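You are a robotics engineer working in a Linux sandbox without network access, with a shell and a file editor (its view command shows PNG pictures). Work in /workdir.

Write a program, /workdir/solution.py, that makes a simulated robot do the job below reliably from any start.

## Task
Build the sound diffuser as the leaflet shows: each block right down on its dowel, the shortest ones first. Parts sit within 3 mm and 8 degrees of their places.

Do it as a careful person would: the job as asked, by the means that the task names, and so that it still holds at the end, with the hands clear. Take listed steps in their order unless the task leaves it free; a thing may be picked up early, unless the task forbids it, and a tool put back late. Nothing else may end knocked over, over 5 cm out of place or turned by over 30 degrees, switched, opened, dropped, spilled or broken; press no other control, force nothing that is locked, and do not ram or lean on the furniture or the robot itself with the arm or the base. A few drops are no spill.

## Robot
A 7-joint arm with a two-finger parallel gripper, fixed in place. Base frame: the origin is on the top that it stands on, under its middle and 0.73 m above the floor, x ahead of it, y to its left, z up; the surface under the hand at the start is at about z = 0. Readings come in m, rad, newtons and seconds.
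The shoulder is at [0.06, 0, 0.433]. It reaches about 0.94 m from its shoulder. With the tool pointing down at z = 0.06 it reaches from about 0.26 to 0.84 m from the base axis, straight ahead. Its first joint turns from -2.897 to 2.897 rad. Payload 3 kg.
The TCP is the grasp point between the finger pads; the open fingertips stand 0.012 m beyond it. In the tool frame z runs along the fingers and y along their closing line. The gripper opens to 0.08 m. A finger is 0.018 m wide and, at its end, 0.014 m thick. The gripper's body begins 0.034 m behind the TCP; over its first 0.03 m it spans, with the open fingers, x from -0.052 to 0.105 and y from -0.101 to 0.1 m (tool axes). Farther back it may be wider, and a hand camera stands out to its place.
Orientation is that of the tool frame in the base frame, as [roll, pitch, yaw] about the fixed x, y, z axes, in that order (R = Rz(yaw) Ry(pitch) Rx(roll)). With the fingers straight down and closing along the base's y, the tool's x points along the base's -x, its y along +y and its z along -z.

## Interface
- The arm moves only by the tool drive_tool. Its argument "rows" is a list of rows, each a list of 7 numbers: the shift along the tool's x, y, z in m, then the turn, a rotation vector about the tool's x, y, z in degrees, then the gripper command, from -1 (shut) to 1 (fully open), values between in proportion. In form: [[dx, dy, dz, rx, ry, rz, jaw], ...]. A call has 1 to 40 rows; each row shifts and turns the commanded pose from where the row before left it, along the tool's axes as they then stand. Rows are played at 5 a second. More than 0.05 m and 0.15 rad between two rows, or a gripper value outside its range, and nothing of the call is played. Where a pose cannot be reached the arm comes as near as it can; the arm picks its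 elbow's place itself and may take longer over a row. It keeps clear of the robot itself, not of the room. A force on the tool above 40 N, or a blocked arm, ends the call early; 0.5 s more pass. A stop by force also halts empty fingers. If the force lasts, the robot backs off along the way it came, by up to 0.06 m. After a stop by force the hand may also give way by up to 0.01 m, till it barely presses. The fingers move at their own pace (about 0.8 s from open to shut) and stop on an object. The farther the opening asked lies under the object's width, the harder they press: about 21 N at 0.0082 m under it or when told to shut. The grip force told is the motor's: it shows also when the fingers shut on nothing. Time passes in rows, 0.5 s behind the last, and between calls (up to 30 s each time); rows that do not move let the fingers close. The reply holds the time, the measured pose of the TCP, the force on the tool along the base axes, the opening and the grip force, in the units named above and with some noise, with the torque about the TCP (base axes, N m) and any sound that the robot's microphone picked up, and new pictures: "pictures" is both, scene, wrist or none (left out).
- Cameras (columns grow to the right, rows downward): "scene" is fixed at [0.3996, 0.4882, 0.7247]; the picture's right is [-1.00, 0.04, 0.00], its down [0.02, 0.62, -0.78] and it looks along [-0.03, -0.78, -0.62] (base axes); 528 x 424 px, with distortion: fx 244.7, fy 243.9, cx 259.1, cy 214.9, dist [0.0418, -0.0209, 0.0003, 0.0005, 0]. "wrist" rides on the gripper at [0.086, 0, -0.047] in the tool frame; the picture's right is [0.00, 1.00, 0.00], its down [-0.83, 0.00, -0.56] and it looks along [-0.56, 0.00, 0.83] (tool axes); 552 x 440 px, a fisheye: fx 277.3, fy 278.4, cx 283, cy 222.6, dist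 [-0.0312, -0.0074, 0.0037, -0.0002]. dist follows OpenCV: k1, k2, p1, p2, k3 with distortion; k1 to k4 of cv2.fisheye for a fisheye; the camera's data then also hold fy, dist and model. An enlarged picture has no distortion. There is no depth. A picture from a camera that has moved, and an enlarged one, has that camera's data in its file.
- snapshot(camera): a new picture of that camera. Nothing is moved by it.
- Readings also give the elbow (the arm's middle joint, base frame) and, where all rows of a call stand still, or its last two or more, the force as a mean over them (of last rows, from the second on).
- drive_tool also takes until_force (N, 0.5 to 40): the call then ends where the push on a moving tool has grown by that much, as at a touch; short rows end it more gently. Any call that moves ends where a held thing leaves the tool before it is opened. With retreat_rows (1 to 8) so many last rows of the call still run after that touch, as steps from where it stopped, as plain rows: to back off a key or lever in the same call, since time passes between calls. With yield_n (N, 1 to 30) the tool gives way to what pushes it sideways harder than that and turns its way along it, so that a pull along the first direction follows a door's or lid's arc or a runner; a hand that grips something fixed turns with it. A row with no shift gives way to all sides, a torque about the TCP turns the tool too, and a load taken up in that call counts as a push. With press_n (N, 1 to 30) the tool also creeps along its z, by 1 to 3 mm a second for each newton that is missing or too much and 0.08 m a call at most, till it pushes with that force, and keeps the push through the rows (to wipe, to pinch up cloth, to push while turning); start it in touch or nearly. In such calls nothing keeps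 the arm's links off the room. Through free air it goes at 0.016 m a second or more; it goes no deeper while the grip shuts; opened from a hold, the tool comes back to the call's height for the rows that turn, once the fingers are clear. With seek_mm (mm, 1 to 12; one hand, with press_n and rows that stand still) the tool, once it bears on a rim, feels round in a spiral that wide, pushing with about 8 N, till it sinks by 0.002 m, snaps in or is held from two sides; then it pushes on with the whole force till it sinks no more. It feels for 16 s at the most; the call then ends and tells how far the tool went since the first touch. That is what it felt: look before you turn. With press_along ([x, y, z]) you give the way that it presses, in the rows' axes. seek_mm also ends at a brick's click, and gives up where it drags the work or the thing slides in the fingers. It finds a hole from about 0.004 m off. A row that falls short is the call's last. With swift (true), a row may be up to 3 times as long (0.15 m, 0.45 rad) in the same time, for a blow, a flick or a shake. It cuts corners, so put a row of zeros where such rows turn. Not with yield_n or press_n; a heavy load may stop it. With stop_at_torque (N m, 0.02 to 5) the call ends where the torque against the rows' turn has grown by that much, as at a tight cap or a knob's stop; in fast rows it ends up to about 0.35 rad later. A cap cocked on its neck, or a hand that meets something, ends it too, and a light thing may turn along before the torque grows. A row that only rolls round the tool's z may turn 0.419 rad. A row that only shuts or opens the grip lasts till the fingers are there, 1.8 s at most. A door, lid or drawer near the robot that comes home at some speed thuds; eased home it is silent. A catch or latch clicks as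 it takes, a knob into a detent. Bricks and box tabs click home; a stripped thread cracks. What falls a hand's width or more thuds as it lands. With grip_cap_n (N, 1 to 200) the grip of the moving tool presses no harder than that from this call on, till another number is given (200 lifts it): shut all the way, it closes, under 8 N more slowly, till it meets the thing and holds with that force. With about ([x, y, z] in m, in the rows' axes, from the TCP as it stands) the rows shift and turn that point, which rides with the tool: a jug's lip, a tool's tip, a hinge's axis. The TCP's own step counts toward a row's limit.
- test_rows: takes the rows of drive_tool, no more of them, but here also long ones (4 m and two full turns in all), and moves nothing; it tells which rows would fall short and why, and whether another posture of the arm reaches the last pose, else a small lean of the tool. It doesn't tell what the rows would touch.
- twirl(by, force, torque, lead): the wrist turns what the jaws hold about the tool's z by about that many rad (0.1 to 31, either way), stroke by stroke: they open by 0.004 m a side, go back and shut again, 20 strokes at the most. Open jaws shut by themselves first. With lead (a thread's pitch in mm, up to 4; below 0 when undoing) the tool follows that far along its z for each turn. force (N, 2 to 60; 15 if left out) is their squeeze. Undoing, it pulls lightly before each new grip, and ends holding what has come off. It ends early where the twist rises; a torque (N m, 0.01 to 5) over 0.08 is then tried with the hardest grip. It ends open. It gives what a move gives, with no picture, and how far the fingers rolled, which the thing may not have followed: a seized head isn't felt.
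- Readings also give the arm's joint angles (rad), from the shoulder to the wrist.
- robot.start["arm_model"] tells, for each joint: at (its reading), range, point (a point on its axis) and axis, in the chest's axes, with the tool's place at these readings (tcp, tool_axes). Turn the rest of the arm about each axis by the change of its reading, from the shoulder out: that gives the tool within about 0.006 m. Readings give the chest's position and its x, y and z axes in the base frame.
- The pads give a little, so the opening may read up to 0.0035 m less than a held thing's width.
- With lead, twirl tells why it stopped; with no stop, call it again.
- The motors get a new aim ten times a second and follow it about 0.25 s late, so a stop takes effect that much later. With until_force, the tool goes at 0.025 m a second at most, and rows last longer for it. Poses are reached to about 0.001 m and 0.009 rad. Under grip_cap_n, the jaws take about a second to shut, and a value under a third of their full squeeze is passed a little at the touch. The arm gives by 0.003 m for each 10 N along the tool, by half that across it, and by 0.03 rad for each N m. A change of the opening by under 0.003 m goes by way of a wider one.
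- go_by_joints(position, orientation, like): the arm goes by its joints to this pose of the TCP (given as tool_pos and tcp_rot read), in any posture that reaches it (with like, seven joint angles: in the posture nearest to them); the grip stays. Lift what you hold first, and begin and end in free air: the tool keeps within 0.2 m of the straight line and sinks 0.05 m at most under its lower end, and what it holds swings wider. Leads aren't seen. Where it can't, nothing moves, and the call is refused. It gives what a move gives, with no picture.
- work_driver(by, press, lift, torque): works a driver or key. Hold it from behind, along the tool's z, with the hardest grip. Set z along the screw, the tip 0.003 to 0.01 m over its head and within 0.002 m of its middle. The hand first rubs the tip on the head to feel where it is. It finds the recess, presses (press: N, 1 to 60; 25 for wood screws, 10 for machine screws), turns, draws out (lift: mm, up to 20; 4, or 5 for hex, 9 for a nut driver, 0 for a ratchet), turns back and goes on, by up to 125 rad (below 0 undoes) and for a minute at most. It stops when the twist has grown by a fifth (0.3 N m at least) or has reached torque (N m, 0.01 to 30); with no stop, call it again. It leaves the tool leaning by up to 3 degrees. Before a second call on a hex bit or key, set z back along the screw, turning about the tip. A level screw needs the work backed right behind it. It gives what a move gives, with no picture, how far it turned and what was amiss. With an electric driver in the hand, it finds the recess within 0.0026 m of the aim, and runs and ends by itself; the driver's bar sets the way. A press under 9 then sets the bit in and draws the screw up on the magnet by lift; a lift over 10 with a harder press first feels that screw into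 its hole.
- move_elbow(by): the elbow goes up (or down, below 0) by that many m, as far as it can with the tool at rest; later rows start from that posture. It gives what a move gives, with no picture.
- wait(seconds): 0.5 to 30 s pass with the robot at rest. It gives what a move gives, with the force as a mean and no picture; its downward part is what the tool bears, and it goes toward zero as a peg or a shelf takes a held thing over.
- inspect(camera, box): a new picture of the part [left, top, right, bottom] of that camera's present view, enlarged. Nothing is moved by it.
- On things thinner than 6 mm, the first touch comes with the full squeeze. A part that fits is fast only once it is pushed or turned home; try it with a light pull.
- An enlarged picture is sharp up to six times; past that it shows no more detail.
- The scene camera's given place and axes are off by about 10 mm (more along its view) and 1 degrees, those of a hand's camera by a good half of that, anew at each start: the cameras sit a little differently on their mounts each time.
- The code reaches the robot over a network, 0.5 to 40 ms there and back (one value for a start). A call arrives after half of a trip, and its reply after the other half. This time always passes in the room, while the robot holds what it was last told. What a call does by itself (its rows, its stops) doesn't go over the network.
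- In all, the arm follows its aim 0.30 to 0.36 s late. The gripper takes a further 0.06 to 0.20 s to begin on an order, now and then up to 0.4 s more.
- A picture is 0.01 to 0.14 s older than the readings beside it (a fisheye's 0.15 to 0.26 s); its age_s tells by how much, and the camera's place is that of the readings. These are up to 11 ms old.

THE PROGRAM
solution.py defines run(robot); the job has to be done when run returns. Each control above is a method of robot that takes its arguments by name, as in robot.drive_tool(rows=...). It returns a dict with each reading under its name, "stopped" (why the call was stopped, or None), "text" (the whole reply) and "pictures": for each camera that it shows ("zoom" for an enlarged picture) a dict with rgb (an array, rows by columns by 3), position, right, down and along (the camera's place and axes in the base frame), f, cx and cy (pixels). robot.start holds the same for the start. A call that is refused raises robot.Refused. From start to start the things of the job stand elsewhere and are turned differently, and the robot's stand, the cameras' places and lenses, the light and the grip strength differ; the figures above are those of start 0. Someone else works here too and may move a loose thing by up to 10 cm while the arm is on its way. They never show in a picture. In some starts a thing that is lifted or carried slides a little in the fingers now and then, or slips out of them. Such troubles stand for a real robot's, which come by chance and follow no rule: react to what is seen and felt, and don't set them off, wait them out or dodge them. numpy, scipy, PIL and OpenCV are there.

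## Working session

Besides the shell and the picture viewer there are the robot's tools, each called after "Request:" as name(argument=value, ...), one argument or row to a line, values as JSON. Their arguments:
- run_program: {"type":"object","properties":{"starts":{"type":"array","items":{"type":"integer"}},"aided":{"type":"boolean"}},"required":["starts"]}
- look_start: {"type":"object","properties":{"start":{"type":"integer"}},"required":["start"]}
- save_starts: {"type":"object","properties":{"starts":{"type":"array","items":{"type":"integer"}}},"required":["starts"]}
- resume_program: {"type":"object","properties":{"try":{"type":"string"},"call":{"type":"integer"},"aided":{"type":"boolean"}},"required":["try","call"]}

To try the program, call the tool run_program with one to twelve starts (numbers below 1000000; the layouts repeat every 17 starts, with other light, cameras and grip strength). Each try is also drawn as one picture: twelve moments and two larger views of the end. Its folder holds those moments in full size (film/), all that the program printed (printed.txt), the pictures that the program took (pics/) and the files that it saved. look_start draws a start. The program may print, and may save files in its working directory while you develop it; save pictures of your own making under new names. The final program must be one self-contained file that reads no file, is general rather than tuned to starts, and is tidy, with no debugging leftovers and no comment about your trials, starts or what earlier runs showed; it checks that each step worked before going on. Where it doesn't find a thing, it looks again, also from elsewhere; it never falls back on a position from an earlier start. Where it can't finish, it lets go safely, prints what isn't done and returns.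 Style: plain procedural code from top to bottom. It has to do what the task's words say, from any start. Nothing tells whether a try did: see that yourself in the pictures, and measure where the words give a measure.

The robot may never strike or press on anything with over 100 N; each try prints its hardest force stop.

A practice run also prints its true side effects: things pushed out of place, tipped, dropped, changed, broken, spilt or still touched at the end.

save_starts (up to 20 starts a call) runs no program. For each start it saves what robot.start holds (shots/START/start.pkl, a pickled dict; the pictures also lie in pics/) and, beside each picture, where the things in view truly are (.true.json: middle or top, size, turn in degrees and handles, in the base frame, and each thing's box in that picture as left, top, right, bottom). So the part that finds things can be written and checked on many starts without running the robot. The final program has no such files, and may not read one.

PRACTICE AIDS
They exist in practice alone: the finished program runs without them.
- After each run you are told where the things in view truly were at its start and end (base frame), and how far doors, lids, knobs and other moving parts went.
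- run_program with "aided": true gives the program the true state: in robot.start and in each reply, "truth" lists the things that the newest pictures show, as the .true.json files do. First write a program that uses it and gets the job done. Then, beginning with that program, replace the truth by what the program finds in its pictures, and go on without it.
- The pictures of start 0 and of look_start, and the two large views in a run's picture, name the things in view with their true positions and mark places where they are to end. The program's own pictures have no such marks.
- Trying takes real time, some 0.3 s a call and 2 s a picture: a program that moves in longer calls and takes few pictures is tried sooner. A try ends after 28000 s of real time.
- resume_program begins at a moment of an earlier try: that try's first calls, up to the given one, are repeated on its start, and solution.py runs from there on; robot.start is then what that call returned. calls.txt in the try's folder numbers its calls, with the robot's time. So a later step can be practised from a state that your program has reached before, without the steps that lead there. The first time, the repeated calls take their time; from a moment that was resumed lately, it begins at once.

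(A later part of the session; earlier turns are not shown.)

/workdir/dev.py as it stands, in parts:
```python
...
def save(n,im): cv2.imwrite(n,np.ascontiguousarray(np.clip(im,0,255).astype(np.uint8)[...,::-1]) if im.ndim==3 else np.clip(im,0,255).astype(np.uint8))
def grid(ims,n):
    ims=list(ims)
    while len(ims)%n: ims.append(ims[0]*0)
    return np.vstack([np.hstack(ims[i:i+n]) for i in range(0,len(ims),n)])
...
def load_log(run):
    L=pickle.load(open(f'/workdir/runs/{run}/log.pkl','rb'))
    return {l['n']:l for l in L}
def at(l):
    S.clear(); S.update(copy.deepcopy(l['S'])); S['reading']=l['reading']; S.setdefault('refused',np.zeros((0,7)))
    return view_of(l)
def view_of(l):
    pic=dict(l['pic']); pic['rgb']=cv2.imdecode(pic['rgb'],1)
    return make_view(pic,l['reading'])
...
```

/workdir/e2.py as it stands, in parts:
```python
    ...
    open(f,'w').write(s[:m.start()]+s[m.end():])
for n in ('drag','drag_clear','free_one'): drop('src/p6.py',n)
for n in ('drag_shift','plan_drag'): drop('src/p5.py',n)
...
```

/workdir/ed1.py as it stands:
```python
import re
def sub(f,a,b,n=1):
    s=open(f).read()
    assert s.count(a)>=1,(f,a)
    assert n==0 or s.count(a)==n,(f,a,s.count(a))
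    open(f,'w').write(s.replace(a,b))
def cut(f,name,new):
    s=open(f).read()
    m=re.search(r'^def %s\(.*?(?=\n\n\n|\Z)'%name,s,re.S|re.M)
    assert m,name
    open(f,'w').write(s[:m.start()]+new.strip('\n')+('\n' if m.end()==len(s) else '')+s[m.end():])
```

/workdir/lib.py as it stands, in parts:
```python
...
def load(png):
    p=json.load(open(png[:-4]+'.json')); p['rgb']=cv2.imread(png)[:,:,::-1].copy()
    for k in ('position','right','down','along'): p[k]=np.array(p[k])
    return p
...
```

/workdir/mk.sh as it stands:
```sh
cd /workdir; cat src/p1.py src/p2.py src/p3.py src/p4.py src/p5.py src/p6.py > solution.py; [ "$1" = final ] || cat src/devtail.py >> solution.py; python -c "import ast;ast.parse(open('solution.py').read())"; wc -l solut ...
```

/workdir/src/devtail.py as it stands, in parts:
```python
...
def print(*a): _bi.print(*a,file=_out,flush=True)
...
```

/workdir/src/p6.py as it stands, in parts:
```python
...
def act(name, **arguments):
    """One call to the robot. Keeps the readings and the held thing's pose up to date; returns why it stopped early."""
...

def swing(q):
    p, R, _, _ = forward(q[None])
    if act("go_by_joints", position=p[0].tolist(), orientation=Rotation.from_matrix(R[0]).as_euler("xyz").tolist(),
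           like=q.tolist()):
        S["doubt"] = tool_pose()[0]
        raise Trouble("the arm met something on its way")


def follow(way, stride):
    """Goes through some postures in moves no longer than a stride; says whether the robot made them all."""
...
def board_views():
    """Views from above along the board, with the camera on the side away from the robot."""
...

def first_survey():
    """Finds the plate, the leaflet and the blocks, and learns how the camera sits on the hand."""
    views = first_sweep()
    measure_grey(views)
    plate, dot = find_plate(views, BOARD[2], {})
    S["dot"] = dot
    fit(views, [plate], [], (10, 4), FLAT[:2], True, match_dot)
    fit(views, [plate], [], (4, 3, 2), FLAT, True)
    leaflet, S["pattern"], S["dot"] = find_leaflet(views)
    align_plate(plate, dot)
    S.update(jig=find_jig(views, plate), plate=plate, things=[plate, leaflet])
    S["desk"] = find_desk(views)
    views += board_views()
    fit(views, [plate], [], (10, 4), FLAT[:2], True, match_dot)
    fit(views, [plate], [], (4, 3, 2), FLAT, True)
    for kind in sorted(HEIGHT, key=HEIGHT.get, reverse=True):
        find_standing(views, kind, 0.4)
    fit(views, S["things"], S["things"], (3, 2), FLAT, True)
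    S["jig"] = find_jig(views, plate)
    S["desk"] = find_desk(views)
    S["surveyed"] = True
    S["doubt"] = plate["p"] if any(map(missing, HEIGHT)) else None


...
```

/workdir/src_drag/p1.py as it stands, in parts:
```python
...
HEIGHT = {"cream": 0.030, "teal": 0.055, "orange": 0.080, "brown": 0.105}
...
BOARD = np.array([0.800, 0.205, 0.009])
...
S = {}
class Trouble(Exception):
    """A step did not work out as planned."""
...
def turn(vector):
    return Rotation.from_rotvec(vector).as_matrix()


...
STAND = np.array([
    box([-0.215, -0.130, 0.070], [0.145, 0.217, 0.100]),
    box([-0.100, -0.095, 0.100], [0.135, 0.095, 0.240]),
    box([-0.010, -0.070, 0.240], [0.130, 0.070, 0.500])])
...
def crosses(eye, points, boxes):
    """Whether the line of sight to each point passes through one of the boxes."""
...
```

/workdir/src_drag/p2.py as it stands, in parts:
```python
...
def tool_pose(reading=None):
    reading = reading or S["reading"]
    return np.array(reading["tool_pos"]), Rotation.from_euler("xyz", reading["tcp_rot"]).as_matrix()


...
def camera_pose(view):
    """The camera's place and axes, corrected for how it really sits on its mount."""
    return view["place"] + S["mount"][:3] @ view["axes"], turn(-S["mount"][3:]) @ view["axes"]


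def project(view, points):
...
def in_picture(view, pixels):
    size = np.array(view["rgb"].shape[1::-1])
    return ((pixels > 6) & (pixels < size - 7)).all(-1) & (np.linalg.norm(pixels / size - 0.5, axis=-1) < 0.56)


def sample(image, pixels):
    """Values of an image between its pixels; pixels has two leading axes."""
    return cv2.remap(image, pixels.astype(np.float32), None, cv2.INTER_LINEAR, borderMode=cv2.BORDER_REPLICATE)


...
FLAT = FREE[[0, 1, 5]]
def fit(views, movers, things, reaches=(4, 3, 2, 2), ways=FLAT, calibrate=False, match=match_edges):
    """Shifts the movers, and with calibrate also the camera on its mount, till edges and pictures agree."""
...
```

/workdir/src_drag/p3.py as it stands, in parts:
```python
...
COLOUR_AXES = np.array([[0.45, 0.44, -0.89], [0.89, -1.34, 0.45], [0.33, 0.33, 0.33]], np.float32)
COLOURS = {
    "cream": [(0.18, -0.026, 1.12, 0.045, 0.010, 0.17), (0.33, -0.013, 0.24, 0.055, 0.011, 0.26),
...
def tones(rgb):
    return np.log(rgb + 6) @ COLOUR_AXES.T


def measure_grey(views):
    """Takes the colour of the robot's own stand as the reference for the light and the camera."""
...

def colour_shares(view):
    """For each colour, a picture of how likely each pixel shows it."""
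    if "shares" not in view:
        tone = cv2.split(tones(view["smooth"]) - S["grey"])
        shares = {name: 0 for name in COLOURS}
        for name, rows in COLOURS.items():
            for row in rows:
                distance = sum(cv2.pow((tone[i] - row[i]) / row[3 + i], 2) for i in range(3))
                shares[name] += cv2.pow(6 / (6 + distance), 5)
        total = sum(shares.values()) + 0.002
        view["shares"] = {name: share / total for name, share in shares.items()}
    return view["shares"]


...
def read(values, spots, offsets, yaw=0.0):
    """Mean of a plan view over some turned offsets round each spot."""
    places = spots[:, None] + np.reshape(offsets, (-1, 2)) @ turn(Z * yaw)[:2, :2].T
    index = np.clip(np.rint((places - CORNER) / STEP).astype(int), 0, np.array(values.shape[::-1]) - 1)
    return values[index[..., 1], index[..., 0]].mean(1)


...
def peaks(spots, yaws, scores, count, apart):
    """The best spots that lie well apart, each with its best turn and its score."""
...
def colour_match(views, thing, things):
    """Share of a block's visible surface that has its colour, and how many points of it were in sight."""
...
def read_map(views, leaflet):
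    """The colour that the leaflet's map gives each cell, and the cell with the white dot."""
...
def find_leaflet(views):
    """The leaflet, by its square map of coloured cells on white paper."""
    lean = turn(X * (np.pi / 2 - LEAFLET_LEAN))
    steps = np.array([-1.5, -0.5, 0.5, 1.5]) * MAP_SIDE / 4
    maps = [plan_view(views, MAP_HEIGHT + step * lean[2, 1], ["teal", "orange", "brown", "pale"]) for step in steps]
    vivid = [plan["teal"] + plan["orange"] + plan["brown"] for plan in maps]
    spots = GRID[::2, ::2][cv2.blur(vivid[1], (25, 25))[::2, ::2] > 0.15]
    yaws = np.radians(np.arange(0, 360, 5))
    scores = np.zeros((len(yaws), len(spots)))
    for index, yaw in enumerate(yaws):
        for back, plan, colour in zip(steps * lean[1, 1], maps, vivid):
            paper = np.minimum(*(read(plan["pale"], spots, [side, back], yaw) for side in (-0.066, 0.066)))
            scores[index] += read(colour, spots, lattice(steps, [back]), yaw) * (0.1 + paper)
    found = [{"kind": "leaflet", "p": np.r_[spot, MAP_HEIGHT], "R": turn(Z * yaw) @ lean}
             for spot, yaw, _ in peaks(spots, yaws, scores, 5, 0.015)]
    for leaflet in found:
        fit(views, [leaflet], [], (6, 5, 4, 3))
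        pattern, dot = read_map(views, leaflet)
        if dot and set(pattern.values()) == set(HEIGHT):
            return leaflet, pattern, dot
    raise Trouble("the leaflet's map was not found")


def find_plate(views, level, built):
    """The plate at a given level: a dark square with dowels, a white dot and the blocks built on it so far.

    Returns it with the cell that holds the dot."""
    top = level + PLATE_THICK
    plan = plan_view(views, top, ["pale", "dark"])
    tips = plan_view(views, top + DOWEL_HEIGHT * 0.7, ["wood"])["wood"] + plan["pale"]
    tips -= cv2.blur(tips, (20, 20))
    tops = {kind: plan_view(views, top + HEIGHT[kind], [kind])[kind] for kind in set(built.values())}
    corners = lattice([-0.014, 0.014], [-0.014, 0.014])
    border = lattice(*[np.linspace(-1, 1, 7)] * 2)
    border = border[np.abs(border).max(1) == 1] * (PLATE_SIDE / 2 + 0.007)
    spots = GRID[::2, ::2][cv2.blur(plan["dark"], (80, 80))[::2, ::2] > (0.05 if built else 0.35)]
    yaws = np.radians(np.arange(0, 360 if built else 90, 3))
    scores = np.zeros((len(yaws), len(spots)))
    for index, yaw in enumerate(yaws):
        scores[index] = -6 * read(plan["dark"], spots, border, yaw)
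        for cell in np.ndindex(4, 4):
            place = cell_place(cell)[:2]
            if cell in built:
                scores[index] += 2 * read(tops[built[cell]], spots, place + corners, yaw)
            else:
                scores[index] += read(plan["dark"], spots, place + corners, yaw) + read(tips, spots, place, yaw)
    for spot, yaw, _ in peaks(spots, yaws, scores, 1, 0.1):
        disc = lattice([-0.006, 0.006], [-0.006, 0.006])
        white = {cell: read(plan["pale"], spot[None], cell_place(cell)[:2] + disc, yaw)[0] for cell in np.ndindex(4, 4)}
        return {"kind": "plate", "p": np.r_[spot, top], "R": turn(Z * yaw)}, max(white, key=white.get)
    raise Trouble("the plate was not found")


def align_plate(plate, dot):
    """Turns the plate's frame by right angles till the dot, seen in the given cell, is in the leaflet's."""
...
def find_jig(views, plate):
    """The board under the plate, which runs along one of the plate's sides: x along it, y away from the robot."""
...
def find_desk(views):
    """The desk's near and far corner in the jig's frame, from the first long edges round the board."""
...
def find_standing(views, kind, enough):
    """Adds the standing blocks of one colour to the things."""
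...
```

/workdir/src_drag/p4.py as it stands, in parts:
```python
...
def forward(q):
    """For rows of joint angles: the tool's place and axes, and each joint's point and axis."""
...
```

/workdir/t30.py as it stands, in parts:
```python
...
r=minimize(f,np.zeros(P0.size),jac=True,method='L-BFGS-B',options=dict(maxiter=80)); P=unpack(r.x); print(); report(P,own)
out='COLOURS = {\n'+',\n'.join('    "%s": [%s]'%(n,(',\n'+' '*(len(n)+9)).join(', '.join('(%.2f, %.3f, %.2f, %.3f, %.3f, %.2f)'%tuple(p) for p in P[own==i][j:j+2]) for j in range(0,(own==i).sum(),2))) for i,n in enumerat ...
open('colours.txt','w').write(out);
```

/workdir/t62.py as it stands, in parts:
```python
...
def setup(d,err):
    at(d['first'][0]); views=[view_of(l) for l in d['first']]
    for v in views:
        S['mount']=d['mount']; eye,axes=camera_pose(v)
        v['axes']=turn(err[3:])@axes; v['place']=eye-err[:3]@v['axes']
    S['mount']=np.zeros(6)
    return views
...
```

```bash
cd /workdir && cat > e3.py <<'EOF'
exec(open('ed1.py').read())
sub('src/p3.py','(0.05 if built else 0.35)','(0.05 if built else 0.2)')
sub('src/p3.py','''             for spot, yaw, _ in peaks(spots, yaws, scores, 5, 0.015)]
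    for leaflet in found:
        fit(views, [leaflet], [], (6, 5, 4, 3))
        pattern, dot = read_map(views, leaflet)
        if dot and set(pattern.values()) == set(HEIGHT):
''','''             for spot, yaw, _ in peaks(spots, yaws, scores, 8, 0.015)]
    fit(views, found, [], (6, 5, 4, 3))
    for leaflet in sorted(found, key=lambda leaflet: -leaflet["agrees"]):
        pattern, dot = read_map(views, leaflet)
        if leaflet["agrees"] > 0.4 and dot and set(pattern.values()) == set(HEIGHT):
''')
cut('src/p6.py','first_survey','''
def calibrate_roughly(views, plate):
    """Learns from far views of the plate how the camera sits on the hand."""
    fit(views, [plate], [], (10, 4), FLAT[:2], True, match_dot)
    fit(views, [plate], [], (8, 8, 6, 6, 4, 3, 2), FLAT, True)


def first_survey():
    """Finds the plate, the leaflet and the blocks, and learns how the camera sits on the hand."""
    views = first_sweep()
    for _ in range(2):
        measure_grey(views)
        plate, dot = find_plate(views, BOARD[2], {})
        S["dot"] = dot
        calibrate_roughly(views, plate)
    leaflet, S["pattern"], S["dot"] = find_leaflet(views)
    align_plate(plate, dot)
    S.update(jig=find_jig(views, plate), plate=plate, things=[plate, leaflet])
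    S["desk"] = find_desk(views)
    views += board_views()
    calibrate_roughly(views, plate)
    for kind in sorted(HEIGHT, key=HEIGHT.get, reverse=True):
        find_standing(views, kind, 0.4)
    fit(views, S["things"], S["things"], (3, 2), FLAT, True)
    if read_map(views, leaflet) != (S["pattern"], S["dot"]):
        raise Trouble("the leaflet's map did not read the same twice")
    S["jig"] = find_jig(views, plate)
    S["desk"] = find_desk(views)
    S["surveyed"] = True
    S["doubt"] = plate["p"] if any(map(missing, HEIGHT)) else None
''')
cut('src/p6.py','swing','''
def swing(q):
    p, R, _, _ = forward(q[None])
    stopped = act("go_by_joints", position=p[0].tolist(), like=q.tolist(),
                  orientation=Rotation.from_matrix(R[0]).as_euler("xyz").tolist())
    if stopped:
        S["doubt"] = tool_pose()[0] if S["doubt"] is None else S["doubt"]
        raise Trouble(f"the arm was stopped on its way: {stopped}")
''')
EOF
python e3.py; cat > t65.py <<'EOF'
"""offline replay of the whole survey with synthetic mount errors"""
PARTS=['p1','p2','p3','p4','p5','p6']
exec(open('dev.py').read())
data=pickle.load(open('sweeps.pkl','rb'))
SIG=np.array([.0035,.0035,.007,.006,.006,.006])
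rnd=np.random.default_rng(int(sys.argv[1])); k=float(sys.argv[2])
for s,d in list(data.items())[int(sys.argv[1])%2::2]:
    L=load_log(d['run']); ns=sorted(L)
    pre=[n for n in ns if not L[n]['S'].get('surveyed')]
    if s=='127': pre=pre[:7]+pre[-5:]
    pre=pre[:12]
    err=rnd.normal(0,1,6)*SIG*k if k else d['mount']
    at(L[pre[0]]); views=[view_of(L[n]) for n in pre]
    for v in views:
        S['mount']=d['mount']; eye,axes=camera_pose(v)
        v['axes']=turn(err[3:])@axes; v['place']=eye-err[:3]@v['axes']
    S['mount']=np.zeros(6); S['surveyed']=False
    first_sweep=lambda:views[:7]; board_views=lambda:views[7:]
    t=time.process_time()
    try:
        first_survey()
        print(s,len(pre),(err[:3]*1000).round(0),'%.1f'%(np.linalg.norm((S['mount']-err)[:3])*1000),len(S['things'])-2,''.join(S['pattern'].get(c,'.')[0] for c in np.ndindex(4,4))=='btoccobtoctbtb.o','leaf %.2f'%S['things'][1]['agrees'],S['desk'].ravel().round(3).tolist(),'%.0fs'%(time.process_time()-t))
    except Trouble as e: print(s,(err*1000).round(0),'TROUBLE',e)
EOF
(python t65.py 0 2.5 > a0.txt &  python t65.py 1 2.5 > a1.txt; wait); cat a0.txt a1.txt
```

```text
0 12 [ 1. -1. 11.] 1.2 15 True leaf 0.58 [-0.596, -0.351, 0.596, 0.221] 14s
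3 12 [ 11.   8. -12.] 0.7 15 True leaf 0.49 [-0.596, -0.351, 0.594, 0.221] 10s
7 12 [-20.  -2. -22.] 0.6 15 True leaf 0.56 [-0.596, -0.351, 0.594, 0.221] 11s
1 12 [ 4.  9. -2.] 0.8 15 True leaf 0.52 [-0.596, -0.351, 0.594, 0.221] 11s
5 12 [  8.   1. -13.] 1.0 15 True leaf 0.54 [-0.596, -0.353, 0.594, 0.221] 11s
9 12 [-9. -2. -3.] 1.7 15 True leaf 0.61 [-0.596, -0.351, 0.596, 0.221] 12s
12 12 [-6. -1. 14.] 1.0 15 True leaf 0.53 [-0.596, -0.351, 0.594, 0.221] 12s
16 12 [12.  7.  5.] 0.4 15 True leaf 0.53 [-0.596, -0.351, 0.594, 0.221] 12s
20 12 [16. 12.  6.] 0.8 15 True leaf 0.55 [-0.596, -0.351, 0.594, 0.221] 12s
24 12 [-11.   3.   8.] 0.6 15 True leaf 0.55 [-0.596, -0.351, 0.594, 0.221] 13s
30 12 [ -4. -10.  30.] 0.7 15 True leaf 0.50 [-0.596, -0.351, 0.594, 0.221] 11s
106 [ 14.  12.  11. -33.   1.  10.] TROUBLE the leaflet's map was not found
113 12 [ 9. -5. 32.] 1.2 15 True leaf 0.49 [-0.596, -0.351, 0.594, 0.221] 11s
115 [  0.  18.   3.  -9.  -6. -16.] TROUBLE the leaflet's map was not found
117 12 [-11.   6.  10.] 0.6 15 True leaf 0.51 [-0.596, -0.351, 0.596, 0.221] 12s
119 12 [-3. 14. -8.] 0.6 15 True leaf 0.46 [-0.596, -0.351, 0.594, 0.221] 11s
121 12 [  1.  -5. -23.] 1.4 15 True leaf 0.62 [-0.596, -0.351, 0.596, 0.221] 10s
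123 12 [-1. -9. 15.] 0.7 15 True leaf 0.50 [-0.596, -0.353, 0.594, 0.221] 9s
125 12 [-20.   3. -10.] 1.4 15 True leaf 0.56 [-0.596, -0.351, 0.594, 0.221] 10s
127 12 [ 6. -7. 25.] 0.7 15 True leaf 0.47 [-0.596, -0.351, 0.594, 0.221] 12s
129 12 [7. 7. 1.] 0.7 15 True leaf 0.52 [-0.596, -0.351, 0.596, 0.221] 9s
131 12 [-12.   2. -10.] 0.6 15 True leaf 0.50 [-0.596, -0.351, 0.594, 0.221] 11s
133 12 [ 3. 12. -0.] 0.6 15 True leaf 0.63 [-0.596, -0.351, 0.596, 0.221] 10s
135 12 [-21.  11.   6.] 0.7 15 True leaf 0.47 [-0.596, -0.351, 0.594, 0.221] 10s
2 12 [3. 7. 6.] 0.4 15 True leaf 0.56 [-0.596, -0.351, 0.594, 0.221] 13s
4 12 [-5.  5.  6.] 0.7 15 True leaf 0.61 [-0.596, -0.351, 0.594, 0.221] 11s
8 12 [-6. -1. -8.] 0.8 15 True leaf 0.51 [-0.596, -0.351, 0.594, 0.221] 12s
10 12 [-7. -2.  0.] 1.4 15 True leaf 0.60 [-0.596, -0.351, 0.596, 0.221] 13s
6 12 [-24. -17.  -3.] 0.7 15 True leaf 0.50 [-0.596, -0.351, 0.594, 0.221] 14s
11 12 [ 19. -10.  -7.] 0.6 15 True leaf 0.52 [-0.596, -0.351, 0.594, 0.221] 11s
14 12 [ -4. -14.   3.] 0.6 15 True leaf 0.62 [-0.596, -0.351, 0.596, 0.221] 12s
19 12 [-1. -8. -2.] 0.6 15 True leaf 0.50 [-0.596, -0.351, 0.594, 0.221] 13s
21 12 [5. 8. 6.] 0.9 15 True leaf 0.55 [-0.596, -0.351, 0.596, 0.221] 12s
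25 12 [ 8. -9. 16.] 0.9 15 True leaf 0.53 [-0.596, -0.351, 0.596, 0.221] 12s
102 12 [  0.   2. -17.] 1.1 15 True leaf 0.53 [-0.596, -0.351, 0.594, 0.221] 12s
112 12 [  2.   7. -29.] 0.7 15 True leaf 0.52 [-0.596, -0.351, 0.594, 0.221] 10s
114 12 [-7.  7.  4.] 0.9 15 True leaf 0.53 [-0.596, -0.351, 0.594, 0.221] 11s
116 12 [-1. -4. 14.] 0.8 15 True leaf 0.50 [-0.596, -0.351, 0.596, 0.221] 12s
118 12 [  8.   6. -11.] 1.4 15 True leaf 0.59 [-0.596, -0.351, 0.596, 0.221] 13s
120 12 [ 8.  2. -2.] 1.8 15 True leaf 0.44 [-0.596, -0.351, 0.596, 0.221] 11s
122 12 [ -1.   0. -25.] 1.2 15 True leaf 0.52 [-0.596, -0.351, 0.594, 0.221] 10s
124 12 [-1.  6. 21.] 0.6 15 True leaf 0.47 [-0.594, -0.351, 0.594, 0.221] 11s
126 12 [ 15.  -1. -12.] 0.8 15 True leaf 0.57 [-0.596, -0.351, 0.596, 0.221] 9s
128 12 [  0.   0. -13.] 0.9 15 True leaf 0.56 [-0.596, -0.351, 0.594, 0.221] 10s
130 12 [ 13. -13. -43.] 0.9 13 True leaf 0.46 [-0.596, -0.351, 0.596, 0.221] 11s
132 12 [-11.   5. -15.] 0.9 15 True leaf 0.54 [-0.596, -0.351, 0.594, 0.221] 10s
134 12 [-4.  2. -3.] 0.7 15 True leaf 0.53 [-0.596, -0.351, 0.594, 0.221] 11s
```

```bash
cd /workdir && cat > t66.py <<'EOF'
__name__='x'
exec(open('t62.py').read())
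def grey(views,xs,ys):
    x, y = np.meshgrid(xs, ys)
    points = np.stack([x, y, np.full_like(x, 0.1)], -1)
    found = []
    for view in views:
        pixels = project(view, points)
        keep = in_picture(view, pixels) & ~crosses(camera_pose(view)[0], points, STAND[1:])
        found.append(tones(sample(view["rgb"], pixels))[keep])
    found=np.concatenate(found)
    return np.median(found, 0),len(found)
opts={'now':(np.linspace(-0.03, 0.13, 12), [-0.12, -0.11, 0.11, 0.12]),
 'a':(np.linspace(-0.03, 0.12, 12), [-0.11,-0.10, 0.11, 0.13,0.15]),
 'b':(np.linspace(-0.03, 0.12, 12), [-0.11, 0.11, 0.13,0.15,0.17]),
 'c':(np.linspace(-0.03, 0.12, 12), [-0.115,-0.105, 0.11, 0.125,0.14,0.155]),
 'd':(np.linspace(-0.03, 0.11, 12), [-0.11,-0.10, 0.10, 0.12,0.14]),
 }
errs=[np.zeros(6),np.array([14,12,11,-33,1,10])/1e3,np.array([0,18,3,-9,-6,-16])/1e3,np.array([0,-18,-20,15,0,0])/1e3,np.array([2,11,15,3,11,-4])/1e3]
res={}
for s,d in list(data.items())[::2]:
    ref=grey(setup(d,errs[0]),*opts['now'])[0]
    for i,e in enumerate(errs):
        v=setup(d,e)
        for k,o in opts.items():
            g,n=grey(v,*o); res.setdefault((k,i),[]).append([*(g-ref),n])
np.set_printoptions(precision=3)
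for k in sorted(res): print(k,np.mean(res[k],0),np.std(res[k],0)[:3])
EOF
python t66.py
```

```text
('a', 0) [ -0.004  -0.002   0.117 145.875] [0.001 0.001 0.028]
('a', 1) [  0.005   0.001  -0.038 144.375] [0.003 0.002 0.03 ]
('a', 2) [  0.     -0.      0.048 140.125] [0.001 0.001 0.048]
('a', 3) [  0.027   0.002   0.15  130.208] [0.007 0.002 0.029]
('a', 4) [ -0.003  -0.002   0.1   143.292] [0.001 0.001 0.033]
('b', 0) [ -0.007  -0.004   0.198 124.542] [0.001 0.001 0.035]
('b', 1) [ -0.005  -0.003   0.189 120.625] [0.001 0.002 0.046]
('b', 2) [ -0.006  -0.002   0.204 122.417] [0.001 0.001 0.042]
('b', 3) [ -0.006  -0.002   0.179 107.292] [0.001 0.001 0.038]
('b', 4) [ -0.007  -0.004   0.215 122.917] [0.001 0.001 0.039]
('c', 0) [ -0.005  -0.003   0.141 169.   ] [0.001 0.001 0.03 ]
('c', 1) [  0.003  -0.001  -0.019 162.958] [0.002 0.002 0.032]
('c', 2) [ -0.001  -0.002   0.066 161.917] [0.001 0.002 0.043]
('c', 3) [  0.003   0.001   0.155 149.792] [0.005 0.002 0.036]
('c', 4) [ -0.003  -0.001   0.095 166.375] [0.001 0.001 0.03 ]
('d', 0) [ -0.005  -0.002   0.102 136.292] [0.001 0.001 0.028]
('d', 1) [  0.005   0.001  -0.029 137.   ] [0.002 0.002 0.029]
('d', 2) [ -0.      0.      0.037 132.333] [0.001 0.002 0.046]
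('d', 3) [  0.032   0.003   0.173 120.167] [0.008 0.002 0.036]
('d', 4) [ -0.003  -0.002   0.095 135.708] [0.001 0.002 0.034]
('now', 0) [  0.      0.      0.    132.833] [0. 0. 0.]
('now', 1) [  0.206   0.007  -0.573 133.625] [0.016 0.002 0.036]
('now', 2) [  0.131   0.004  -0.412 132.833] [0.013 0.002 0.039]
('now', 3) [  0.016   0.003   0.051 121.125] [0.005 0.002 0.028]
('now', 4) [  0.025   0.004  -0.219 133.417] [0.004 0.002 0.033]
```

```bash
cd /workdir && cat > e4.py <<'EOF'
exec(open('ed1.py').read())
s=open('src/p3.py').read()
def sh(m):
    v=[float(x) for x in m.group(1).split(',')]
    return '(%.2f, %.3f, %.2f, %.3f, %.3f, %.2f)'%(v[0]+0.006,v[1]+0.003,v[2]-0.2,*v[3:])
a=s.index('COLOURS = {'); b=s.index('STEP = ')
s=s[:a]+re.sub(r'\(([-0-9., ]+)\)',sh,s[a:b]).replace('-0.000','0.000')+s[b:]
open('src/p3.py','w').write(s)
sub('src/p3.py','np.linspace(-0.03, 0.13, 12), [-0.12, -0.11, 0.11, 0.12]','np.linspace(-0.03, 0.12, 12), [-0.11, 0.11, 0.13, 0.15, 0.17]')
EOF
python e4.py; sed -n 4,22p src/p3.py; (python t65.py 0 2.5 > a0.txt &  python t65.py 1 2.5 > a1.txt; wait); cat a0.txt a1.txt | awk '/TROUBLE/ || !/ 15 True/ {print} END{print NR}'; cat a0.txt a1.txt | grep -o "leaf 0\.[0-9]*" | sort | head -3;  (python t65.py 2 0 > a0.txt &  python t65.py 3 0 > a1.txt; wait); cat a0.txt a1.txt | awk '/TROUBLE/ || !/ 15 True/ {print} END{print NR}'; cat a0.txt a1.txt | grep -o "leaf 0\.[0-9]*" | sort | head -3
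```

```text
# Colours as warmth, tint and brightness against the grey of the robot's stand: mean and spread, lit and shaded.
COLOUR_AXES = np.array([[0.45, 0.44, -0.89], [0.89, -1.34, 0.45], [0.33, 0.33, 0.33]], np.float32)
COLOURS = {
    "cream": [(0.19, -0.023, 0.92, 0.045, 0.010, 0.17), (0.34, -0.010, 0.04, 0.055, 0.011, 0.26),
              (0.47, -0.033, -0.55, 0.084, 0.033, 0.21)],
    "teal": [(-0.17, -0.496, -0.09, 0.097, 0.095, 0.54), (0.05, -0.422, -0.97, 0.187, 0.078, 0.33)],
    "orange": [(1.00, 0.104, 0.21, 0.098, 0.068, 0.36), (1.28, 0.137, -0.70, 0.127, 0.067, 0.41),
               (0.62, 0.168, 0.59, 0.132, 0.031, 0.20), (0.90, 0.220, -0.62, 0.126, 0.043, 0.27)],
    "brown": [(0.34, 0.163, -0.45, 0.077, 0.024, 0.28), (0.53, 0.167, -1.21, 0.136, 0.049, 0.24),
              (0.12, 0.106, 0.11, 0.050, 0.020, 0.25)],
    "dark": [(0.10, 0.031, -0.85, 0.074, 0.020, 0.22), (0.27, 0.038, -1.51, 0.111, 0.037, 0.24),
             (0.05, 0.010, -0.52, 0.032, 0.018, 0.21)],
    "pale": [(0.06, -0.039, 0.60, 0.028, 0.024, 0.21), (0.17, 0.000, -0.23, 0.035, 0.014, 0.23),
             (0.30, -0.003, -0.79, 0.058, 0.020, 0.21)],
    "wood": [(0.51, 0.066, 0.14, 0.075, 0.023, 0.40), (0.77, 0.063, -0.72, 0.084, 0.029, 0.29)]}
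STEP = 0.002
CORNER = np.array([-0.45, -0.75])
GRID = CORNER + STEP * np.dstack(np.meshgrid(np.arange(650), np.arange(750)))
123 12 [-1. -9. 15.] 0.7 14 True leaf 0.53 [-0.596, -0.351, 0.594, 0.221] 10s
130 [ 13. -13. -43.   9.  38. -15.] TROUBLE the leaflet's map was not found
47
leaf 0.44
leaf 0.46
leaf 0.47
123 12 [-8.  3. 14.] 0.7 13 True leaf 0.54 [-0.596, -0.353, 0.594, 0.221] 10s
47
leaf 0.42
leaf 0.45
leaf 0.47
```

```bash
cd /workdir && cat > t67.py <<'EOF'
PARTS=['p1','p2','p3','p4','p5','p6']
exec(open('dev.py').read())
data=pickle.load(open('sweeps.pkl','rb'))
rows=[]
for s,d in list(data.items())[int(sys.argv[1])::2]:
    L=load_log(d['run']); ns=sorted(L)
    pre=[n for n in ns if not L[n]['S'].get('surveyed')][-12:]
    nxt=[n for n in ns if L[n]['S'].get('surveyed')][0]
    at(L[nxt]); old=S['grey'].copy(); out=[]
    for mode in (0,1):
        views=[view_of(L[n]) for n in pre]
        if mode: measure_grey(views[:7])
        else: S['grey']=old+np.float32([-0.006,-0.003,0.2])
        out.append(' '.join('%s %.2f'%(k[0],min(colour_match(views,b,S['things'])[0] for b in S['things'] if b['kind']==k)) for k in HEIGHT))
    print(s,S['grey'],*out,sep=' | ')
EOF
(python t67.py 0 > a0.txt &  python t67.py 1 > a1.txt; wait); cat a0.txt a1.txt
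```

```text
0 | [0.03 0.01 4.31] | c 0.83 t 0.95 o 0.98 b 0.91 | c 0.82 t 0.95 o 0.98 b 0.92
3 | [0.01 0.01 4.49] | c 0.87 t 0.98 o 0.94 b 0.93 | c 0.85 t 0.97 o 0.95 b 0.92
7 | [-0.02  0.01  4.31] | c 0.91 t 0.97 o 0.97 b 0.89 | c 0.91 t 0.97 o 0.98 b 0.89
1 | [-0.04 -0.    4.51] | c 0.85 t 0.95 o 0.96 b 0.92 | c 0.85 t 0.95 o 0.96 b 0.91
5 | [-0.    0.01  4.54] | c 0.87 t 0.98 o 0.95 b 0.91 | c 0.85 t 0.97 o 0.96 b 0.92
9 | [-0.08 -0.01  4.21] | c 0.89 t 0.97 o 0.97 b 0.91 | c 0.89 t 0.97 o 0.97 b 0.92
12 | [0.05 0.04 4.45] | c 0.79 t 0.96 o 0.93 b 0.88 | c 0.79 t 0.96 o 0.93 b 0.90
16 | [-0.01 -0.02  4.52] | c 0.89 t 0.96 o 0.95 b 0.93 | c 0.90 t 0.96 o 0.96 b 0.93
20 | [-0.03 -0.03  4.21] | c 0.87 t 0.97 o 0.98 b 0.90 | c 0.86 t 0.97 o 0.98 b 0.89
24 | [-0.04  0.    4.47] | c 0.91 t 0.96 o 0.98 b 0.90 | c 0.91 t 0.96 o 0.98 b 0.91
30 | [-0.04 -0.01  4.38] | c 0.89 t 0.98 o 0.98 b 0.89 | c 0.90 t 0.98 o 0.97 b 0.88
106 | [0.07 0.03 4.56] | c 0.84 t 0.98 o 0.84 b 0.92 | c 0.84 t 0.98 o 0.84 b 0.92
113 | [ 0.02 -0.    4.32] | c 0.88 t 0.96 o 0.94 b 0.90 | c 0.86 t 0.96 o 0.95 b 0.90
115 | [0.01 0.02 4.29] | c 0.81 t 0.94 o 0.98 b 0.89 | c 0.80 t 0.94 o 0.98 b 0.87
117 | [-0.02  0.02  4.38] | c 0.87 t 0.98 o 0.99 b 0.92 | c 0.87 t 0.98 o 0.98 b 0.93
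119 | [0.07 0.04 4.46] | c 0.90 t 0.96 o 0.94 b 0.89 | c 0.90 t 0.96 o 0.95 b 0.89
121 | [0.01 0.03 4.49] | c 0.89 t 0.97 o 0.99 b 0.91 | c 0.89 t 0.97 o 0.99 b 0.91
123 | [-0.03 -0.01  4.8 ] | c 0.69 t 0.98 o 0.78 b 0.91 | c 0.69 t 0.98 o 0.79 b 0.94
125 | [-0.02 -0.04  4.35] | c 0.92 t 0.98 o 0.98 b 0.93 | c 0.92 t 0.98 o 0.98 b 0.93
127 | [0.   0.03 4.35] | c 0.90 t 0.99 o 0.98 b 0.87 | c 0.87 t 0.99 o 0.98 b 0.90
129 | [-0.03  0.    4.55] | c 0.88 t 0.97 o 0.98 b 0.94 | c 0.88 t 0.97 o 0.98 b 0.93
131 | [-0.05 -0.01  4.32] | c 0.89 t 0.96 o 0.97 b 0.93 | c 0.88 t 0.96 o 0.98 b 0.93
133 | [-0.04 -0.01  4.46] | c 0.88 t 0.95 o 0.98 b 0.93 | c 0.88 t 0.95 o 0.98 b 0.93
135 | [-0.07 -0.    4.54] | c 0.86 t 0.96 o 0.95 b 0.93 | c 0.85 t 0.96 o 0.95 b 0.93
2 | [-0.09 -0.03  4.51] | c 0.90 t 0.97 o 0.97 b 0.89 | c 0.90 t 0.97 o 0.97 b 0.88
4 | [ 0.01 -0.01  4.4 ] | c 0.85 t 0.98 o 0.97 b 0.87 | c 0.85 t 0.98 o 0.97 b 0.90
8 | [-0.05  0.03  4.59] | c 0.83 t 0.98 o 0.95 b 0.92 | c 0.82 t 0.97 o 0.95 b 0.93
10 | [-0.03  0.    4.37] | c 0.86 t 0.96 o 0.98 b 0.95 | c 0.85 t 0.96 o 0.98 b 0.94
6 | [-0.    0.    4.41] | c 0.91 t 0.97 o 0.97 b 0.92 | c 0.91 t 0.97 o 0.97 b 0.92
11 | [-0.09  0.    4.48] | c 0.86 t 0.97 o 0.97 b 0.94 | c 0.86 t 0.97 o 0.97 b 0.93
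14 | [ 0.03 -0.    4.37] | c 0.88 t 0.98 o 0.98 b 0.93 | c 0.86 t 0.98 o 0.99 b 0.92
19 | [-0.07  0.02  4.32] | c 0.88 t 0.95 o 0.99 b 0.82 | c 0.89 t 0.95 o 0.99 b 0.84
21 | [0.04 0.03 4.14] | c 0.86 t 0.98 o 0.98 b 0.88 | c 0.84 t 0.98 o 0.98 b 0.87
25 | [0.11 0.06 4.38] | c 0.84 t 0.97 o 0.97 b 0.86 | c 0.84 t 0.97 o 0.97 b 0.86
102 | [0.01 0.01 4.18] | c 0.85 t 0.98 o 0.98 b 0.92 | c 0.84 t 0.98 o 0.98 b 0.91
112 | [-0.    0.04  4.41] | c 0.87 t 0.98 o 0.98 b 0.91 | c 0.86 t 0.98 o 0.97 b 0.93
114 | [0.   0.01 4.42] | c 0.90 t 0.98 o 0.97 b 0.88 | c 0.90 t 0.98 o 0.97 b 0.88
116 | [-0.01  0.    4.26] | c 0.91 t 0.97 o 0.98 b 0.90 | c 0.90 t 0.97 o 0.98 b 0.90
118 | [-0.02 -0.01  4.29] | c 0.83 t 0.97 o 0.98 b 0.92 | c 0.81 t 0.97 o 0.98 b 0.91
120 | [-0.02  0.01  4.45] | c 0.89 t 0.96 o 0.98 b 0.92 | c 0.89 t 0.96 o 0.98 b 0.91
122 | [-0.03 -0.    4.34] | c 0.82 t 0.96 o 0.96 b 0.88 | c 0.82 t 0.96 o 0.96 b 0.89
124 | [-0.09  0.01  4.24] | c 0.83 t 0.98 o 0.98 b 0.90 | c 0.82 t 0.98 o 0.98 b 0.90
126 | [-0.03 -0.01  4.39] | c 0.89 t 0.98 o 0.98 b 0.87 | c 0.88 t 0.98 o 0.98 b 0.84
128 | [0.08 0.02 4.53] | c 0.83 t 0.95 o 0.93 b 0.91 | c 0.83 t 0.95 o 0.94 b 0.90
130 | [0.04 0.04 4.28] | c 0.85 t 0.96 o 0.98 b 0.91 | c 0.84 t 0.96 o 0.99 b 0.91
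132 | [0.02 0.03 4.55] | c 0.82 t 0.97 o 0.93 b 0.89 | c 0.81 t 0.97 o 0.93 b 0.89
134 | [-0.05 -0.01  4.43] | c 0.90 t 0.97 o 0.98 b 0.93 | c 0.89 t 0.97 o 0.98 b 0.93
```

```bash
cd /workdir && cat > t68.py <<'EOF'
PARTS=['p1','p2','p3','p4','p5','p6']
exec(open('dev.py').read())
L=load_log('027_start123'); ns=sorted(L)
pre=[n for n in ns if not L[n]['S'].get('surveyed')][-12:]
nxt=[n for n in ns if L[n]['S'].get('surveyed')][0]
at(L[nxt]); views=[view_of(L[n]) for n in pre]; measure_grey(views[:7])
for b in S['things'][2:]: print(b['kind'],b['p'].round(3).tolist(),'%.2f'%b['agrees'],colour_match(views,b,S['things']))
ims=[]
for v in views[2:3]+views[4:5]+views[9:11]:
    sh=colour_shares(v); pal=dict(cream=(255,255,120),teal=(0,200,200),orange=(255,120,0),brown=(140,40,40),dark=(40,40,90),pale=(220,220,255),wood=(120,160,60))
    ims+= [v['rgb'],sum(sh[k][...,None]*np.array(pal[k]) for k in pal)]
save('o.png',grid(ims,4))
EOF
python t68.py; head -3 runs/027_start123/dev.txt
```

```text
brown [0.05, -0.294, 0.062] 0.74 (np.float64(0.9817263472389866), 154)
brown [0.047, -0.393, 0.062] 0.82 (np.float64(0.9536498729994203), 126)
brown [-0.001, -0.345, 0.062] 0.75 (np.float64(0.9409436854223411), 120)
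brown [-0.004, -0.444, 0.062] 0.86 (np.float64(0.9639873217904207), 66)
orange [0.001, -0.246, 0.049] 0.80 (np.float64(0.8615629946572646), 155)
orange [-0.05, -0.297, 0.049] 0.84 (np.float64(0.7863920302512554), 141)
orange [-0.101, -0.348, 0.049] 0.74 (np.float64(0.7997402028966463), 100)
orange [-0.052, -0.396, 0.049] 0.79 (np.float64(0.8080603373879246), 58)
teal [0.268, -0.075, 0.036] 0.83 (np.float64(0.9770634159538316), 161)
teal [0.37, 0.027, 0.036] 0.82 (np.float64(0.9902502591149849), 114)
teal [0.332, -0.028, 0.036] 0.90 (np.float64(0.985810296761023), 148)
teal [0.418, -0.021, 0.036] 0.85 (np.float64(0.9941412574010537), 141)
cream [0.22, -0.027, 0.024] 0.83 (np.float64(0.8955620548822595), 159)
cream [0.271, 0.024, 0.024] 0.81 (np.float64(0.6882481649518013), 160)
#39 t=55 SURVEY 14 blocks; mount [-6.98  2.52 13.86] [-0.42 -0.02  0.09] min agrees 0.55
  plate [ 159.25 -184.54] -134.99 agrees 0.83 of 604 
#49 t=79 STOCK 15 [('cream', [0.322, 0.075, 0.024], 'up 1.00 agrees 0.78', '')]
```

View /workdir/o.png

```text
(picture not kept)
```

```bash
cd /workdir && cat > t69.py <<'EOF'
PARTS=['p1','p2','p3','p4','p5','p6']
exec(open('dev.py').read())
L=load_log('027_start123'); ns=sorted(L)
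pre=[n for n in ns if not L[n]['S'].get('surveyed')][-12:]
nxt=[n for n in ns if L[n]['S'].get('surveyed')][3]
at(L[nxt]); views=[view_of(L[n]) for n in pre]; measure_grey(views[:7]); print(S['grey'])
np.set_printoptions(precision=2)
for b in S['things'][2:]:
    if b['kind'] in('cream','orange') and (b['p'][0]>0.3 or abs(b['p'][0]+0.05)<0.01):
        pts=b['p']+np.array([[0.008,0,0],[-0.008,0,0]])+Z*HEIGHT[b['kind']]/2
        for v in views[::3]:
            px=project(v,pts)
            if in_picture(v,px).all():
                for c,sh in zip(sample(v['smooth'],px[None])[0],sample(colour_shares(v)[b['kind']],px[None])[0]):
                    print(b['kind'],c.round(),tones(c)-S['grey'],'%.2f'%sh)
data=pickle.load(open('sweeps.pkl','rb'))
g=[]
for s,d in data.items():
    at(d['first'][0]); S['mount']=d['mount']; v=[view_of(l) for l in d['first']]; measure_grey(v); g.append(S['grey'][2])
print(np.mean(g),np.std(g),np.sort(g))
EOF
python t69.py
```

```text
[-0.03 -0.01  4.8 ]
orange [249. 154.  56.] [1.08 0.   0.06] 0.98
orange [255. 172.  67.] [ 0.99 -0.05  0.16] 0.96
orange [148.  81.  29.] [ 1.09  0.11 -0.49] 0.99
orange [171. 101.  40.] [ 1.01  0.08 -0.29] 0.97
orange [255. 167.  72.] [0.91 0.02 0.18] 0.98
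orange [255. 186.  81.] [ 0.87 -0.07  0.24] 0.86
orange [238. 137.  49.] [ 1.11  0.06 -0.02] 0.99
orange [237. 137.  54.] [1.03 0.09 0.  ] 1.00
orange [157.  83.  28.] [ 1.16  0.12 -0.48] 0.99
orange [170.  92.  36.] [ 1.04  0.16 -0.35] 0.99
orange [254. 147.  57.] [1.06 0.08 0.06] 1.00
orange [251. 146.  60.] [1.01 0.1  0.07] 1.00
cream [251. 236. 195.] [ 0.22 -0.02  0.59] 0.95
cream [255. 253. 211.] [ 0.19 -0.06  0.65] 0.31
cream [251. 242. 203.] [ 0.19 -0.03  0.61] 0.96
cream [250. 239. 200.] [ 0.2  -0.03  0.6 ] 0.96
4.4037023 0.124851525 [4.14 4.17 4.21 4.21 4.24 4.26 4.28 4.3  4.3  4.31 4.31 4.31 4.32 4.32 4.32 4.34 4.35 4.37 4.37 4.37 4.38 4.38 4.39 4.4  4.41 4.42 4.43 4.43 4.45 4.45 4.45 4.45 4.47 4.48 4.49 4.5  4.5  4.51 4.52
 4.53 4.54 4.54 4.55 4.56 4.56 4.59 4.8 ]
```

```bash
cd /workdir && cat > e5.py <<'EOF'
exec(open('ed1.py').read())
sub('src/p3.py','''def colour_shares(view):''','''def overexposed(rows):
    """What some entries of the colour table turn into where they are too bright for the camera."""
    found = []
    for row in rows:
        rgb = np.exp(np.linalg.solve(COLOUR_AXES, S["grey"] + row[:3])) - 6
        for peak in (275, 305):
            if rgb.max() * np.exp(1.5 * row[5]) > peak:
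                found.append((*(tones(np.minimum(rgb * peak / rgb.max(), 255)) - S["grey"]).tolist(), *row[3:]))
    return found


def colour_shares(view):''')
sub('src/p3.py','''            for row in rows:
                distance = sum(''','''            for row in rows + overexposed(rows):
                distance = sum(''')
EOF
python e5.py; python t68.py; (python t67.py 0 > a0.txt &  python t67.py 1 > a1.txt; wait); cat a0.txt a1.txt | awk -F'|' '{print $4}' | awk '{c+=$2;t+=$4;o+=$6;b+=$8; if(mc==""||$2<mc)mc=$2; if(mo==""||$6<mo)mo=$6; if(mb==""||$8<mb)mb=$8} END{print c/NR,t/NR,o/NR,b/NR,mc,mo,mb}'
```

```text
brown [0.05, -0.294, 0.062] 0.74 (np.float64(0.9764961004257202), 154)
brown [0.047, -0.393, 0.062] 0.82 (np.float64(0.9501750796593519), 126)
brown [-0.001, -0.345, 0.062] 0.75 (np.float64(0.9228747504452864), 120)
brown [-0.004, -0.444, 0.062] 0.86 (np.float64(0.9610650385871078), 66)
orange [0.001, -0.246, 0.049] 0.80 (np.float64(0.9639048845537247), 155)
orange [-0.05, -0.297, 0.049] 0.84 (np.float64(0.9006718451104371), 141)
orange [-0.101, -0.348, 0.049] 0.74 (np.float64(0.9037614099681377), 100)
orange [-0.052, -0.396, 0.049] 0.79 (np.float64(0.9296026712861555), 58)
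teal [0.268, -0.075, 0.036] 0.83 (np.float64(0.9783055523167485), 161)
teal [0.37, 0.027, 0.036] 0.82 (np.float64(0.9940357155967177), 114)
teal [0.332, -0.028, 0.036] 0.90 (np.float64(0.9887007929988809), 148)
teal [0.418, -0.021, 0.036] 0.85 (np.float64(0.9950505537344209), 141)
cream [0.22, -0.027, 0.024] 0.83 (np.float64(0.6593501562217496), 159)
cream [0.271, 0.024, 0.024] 0.81 (np.float64(0.6937316535972059), 160)
0.802128 0.968085 0.978511 0.904681 0.64 0.90 0.84
```

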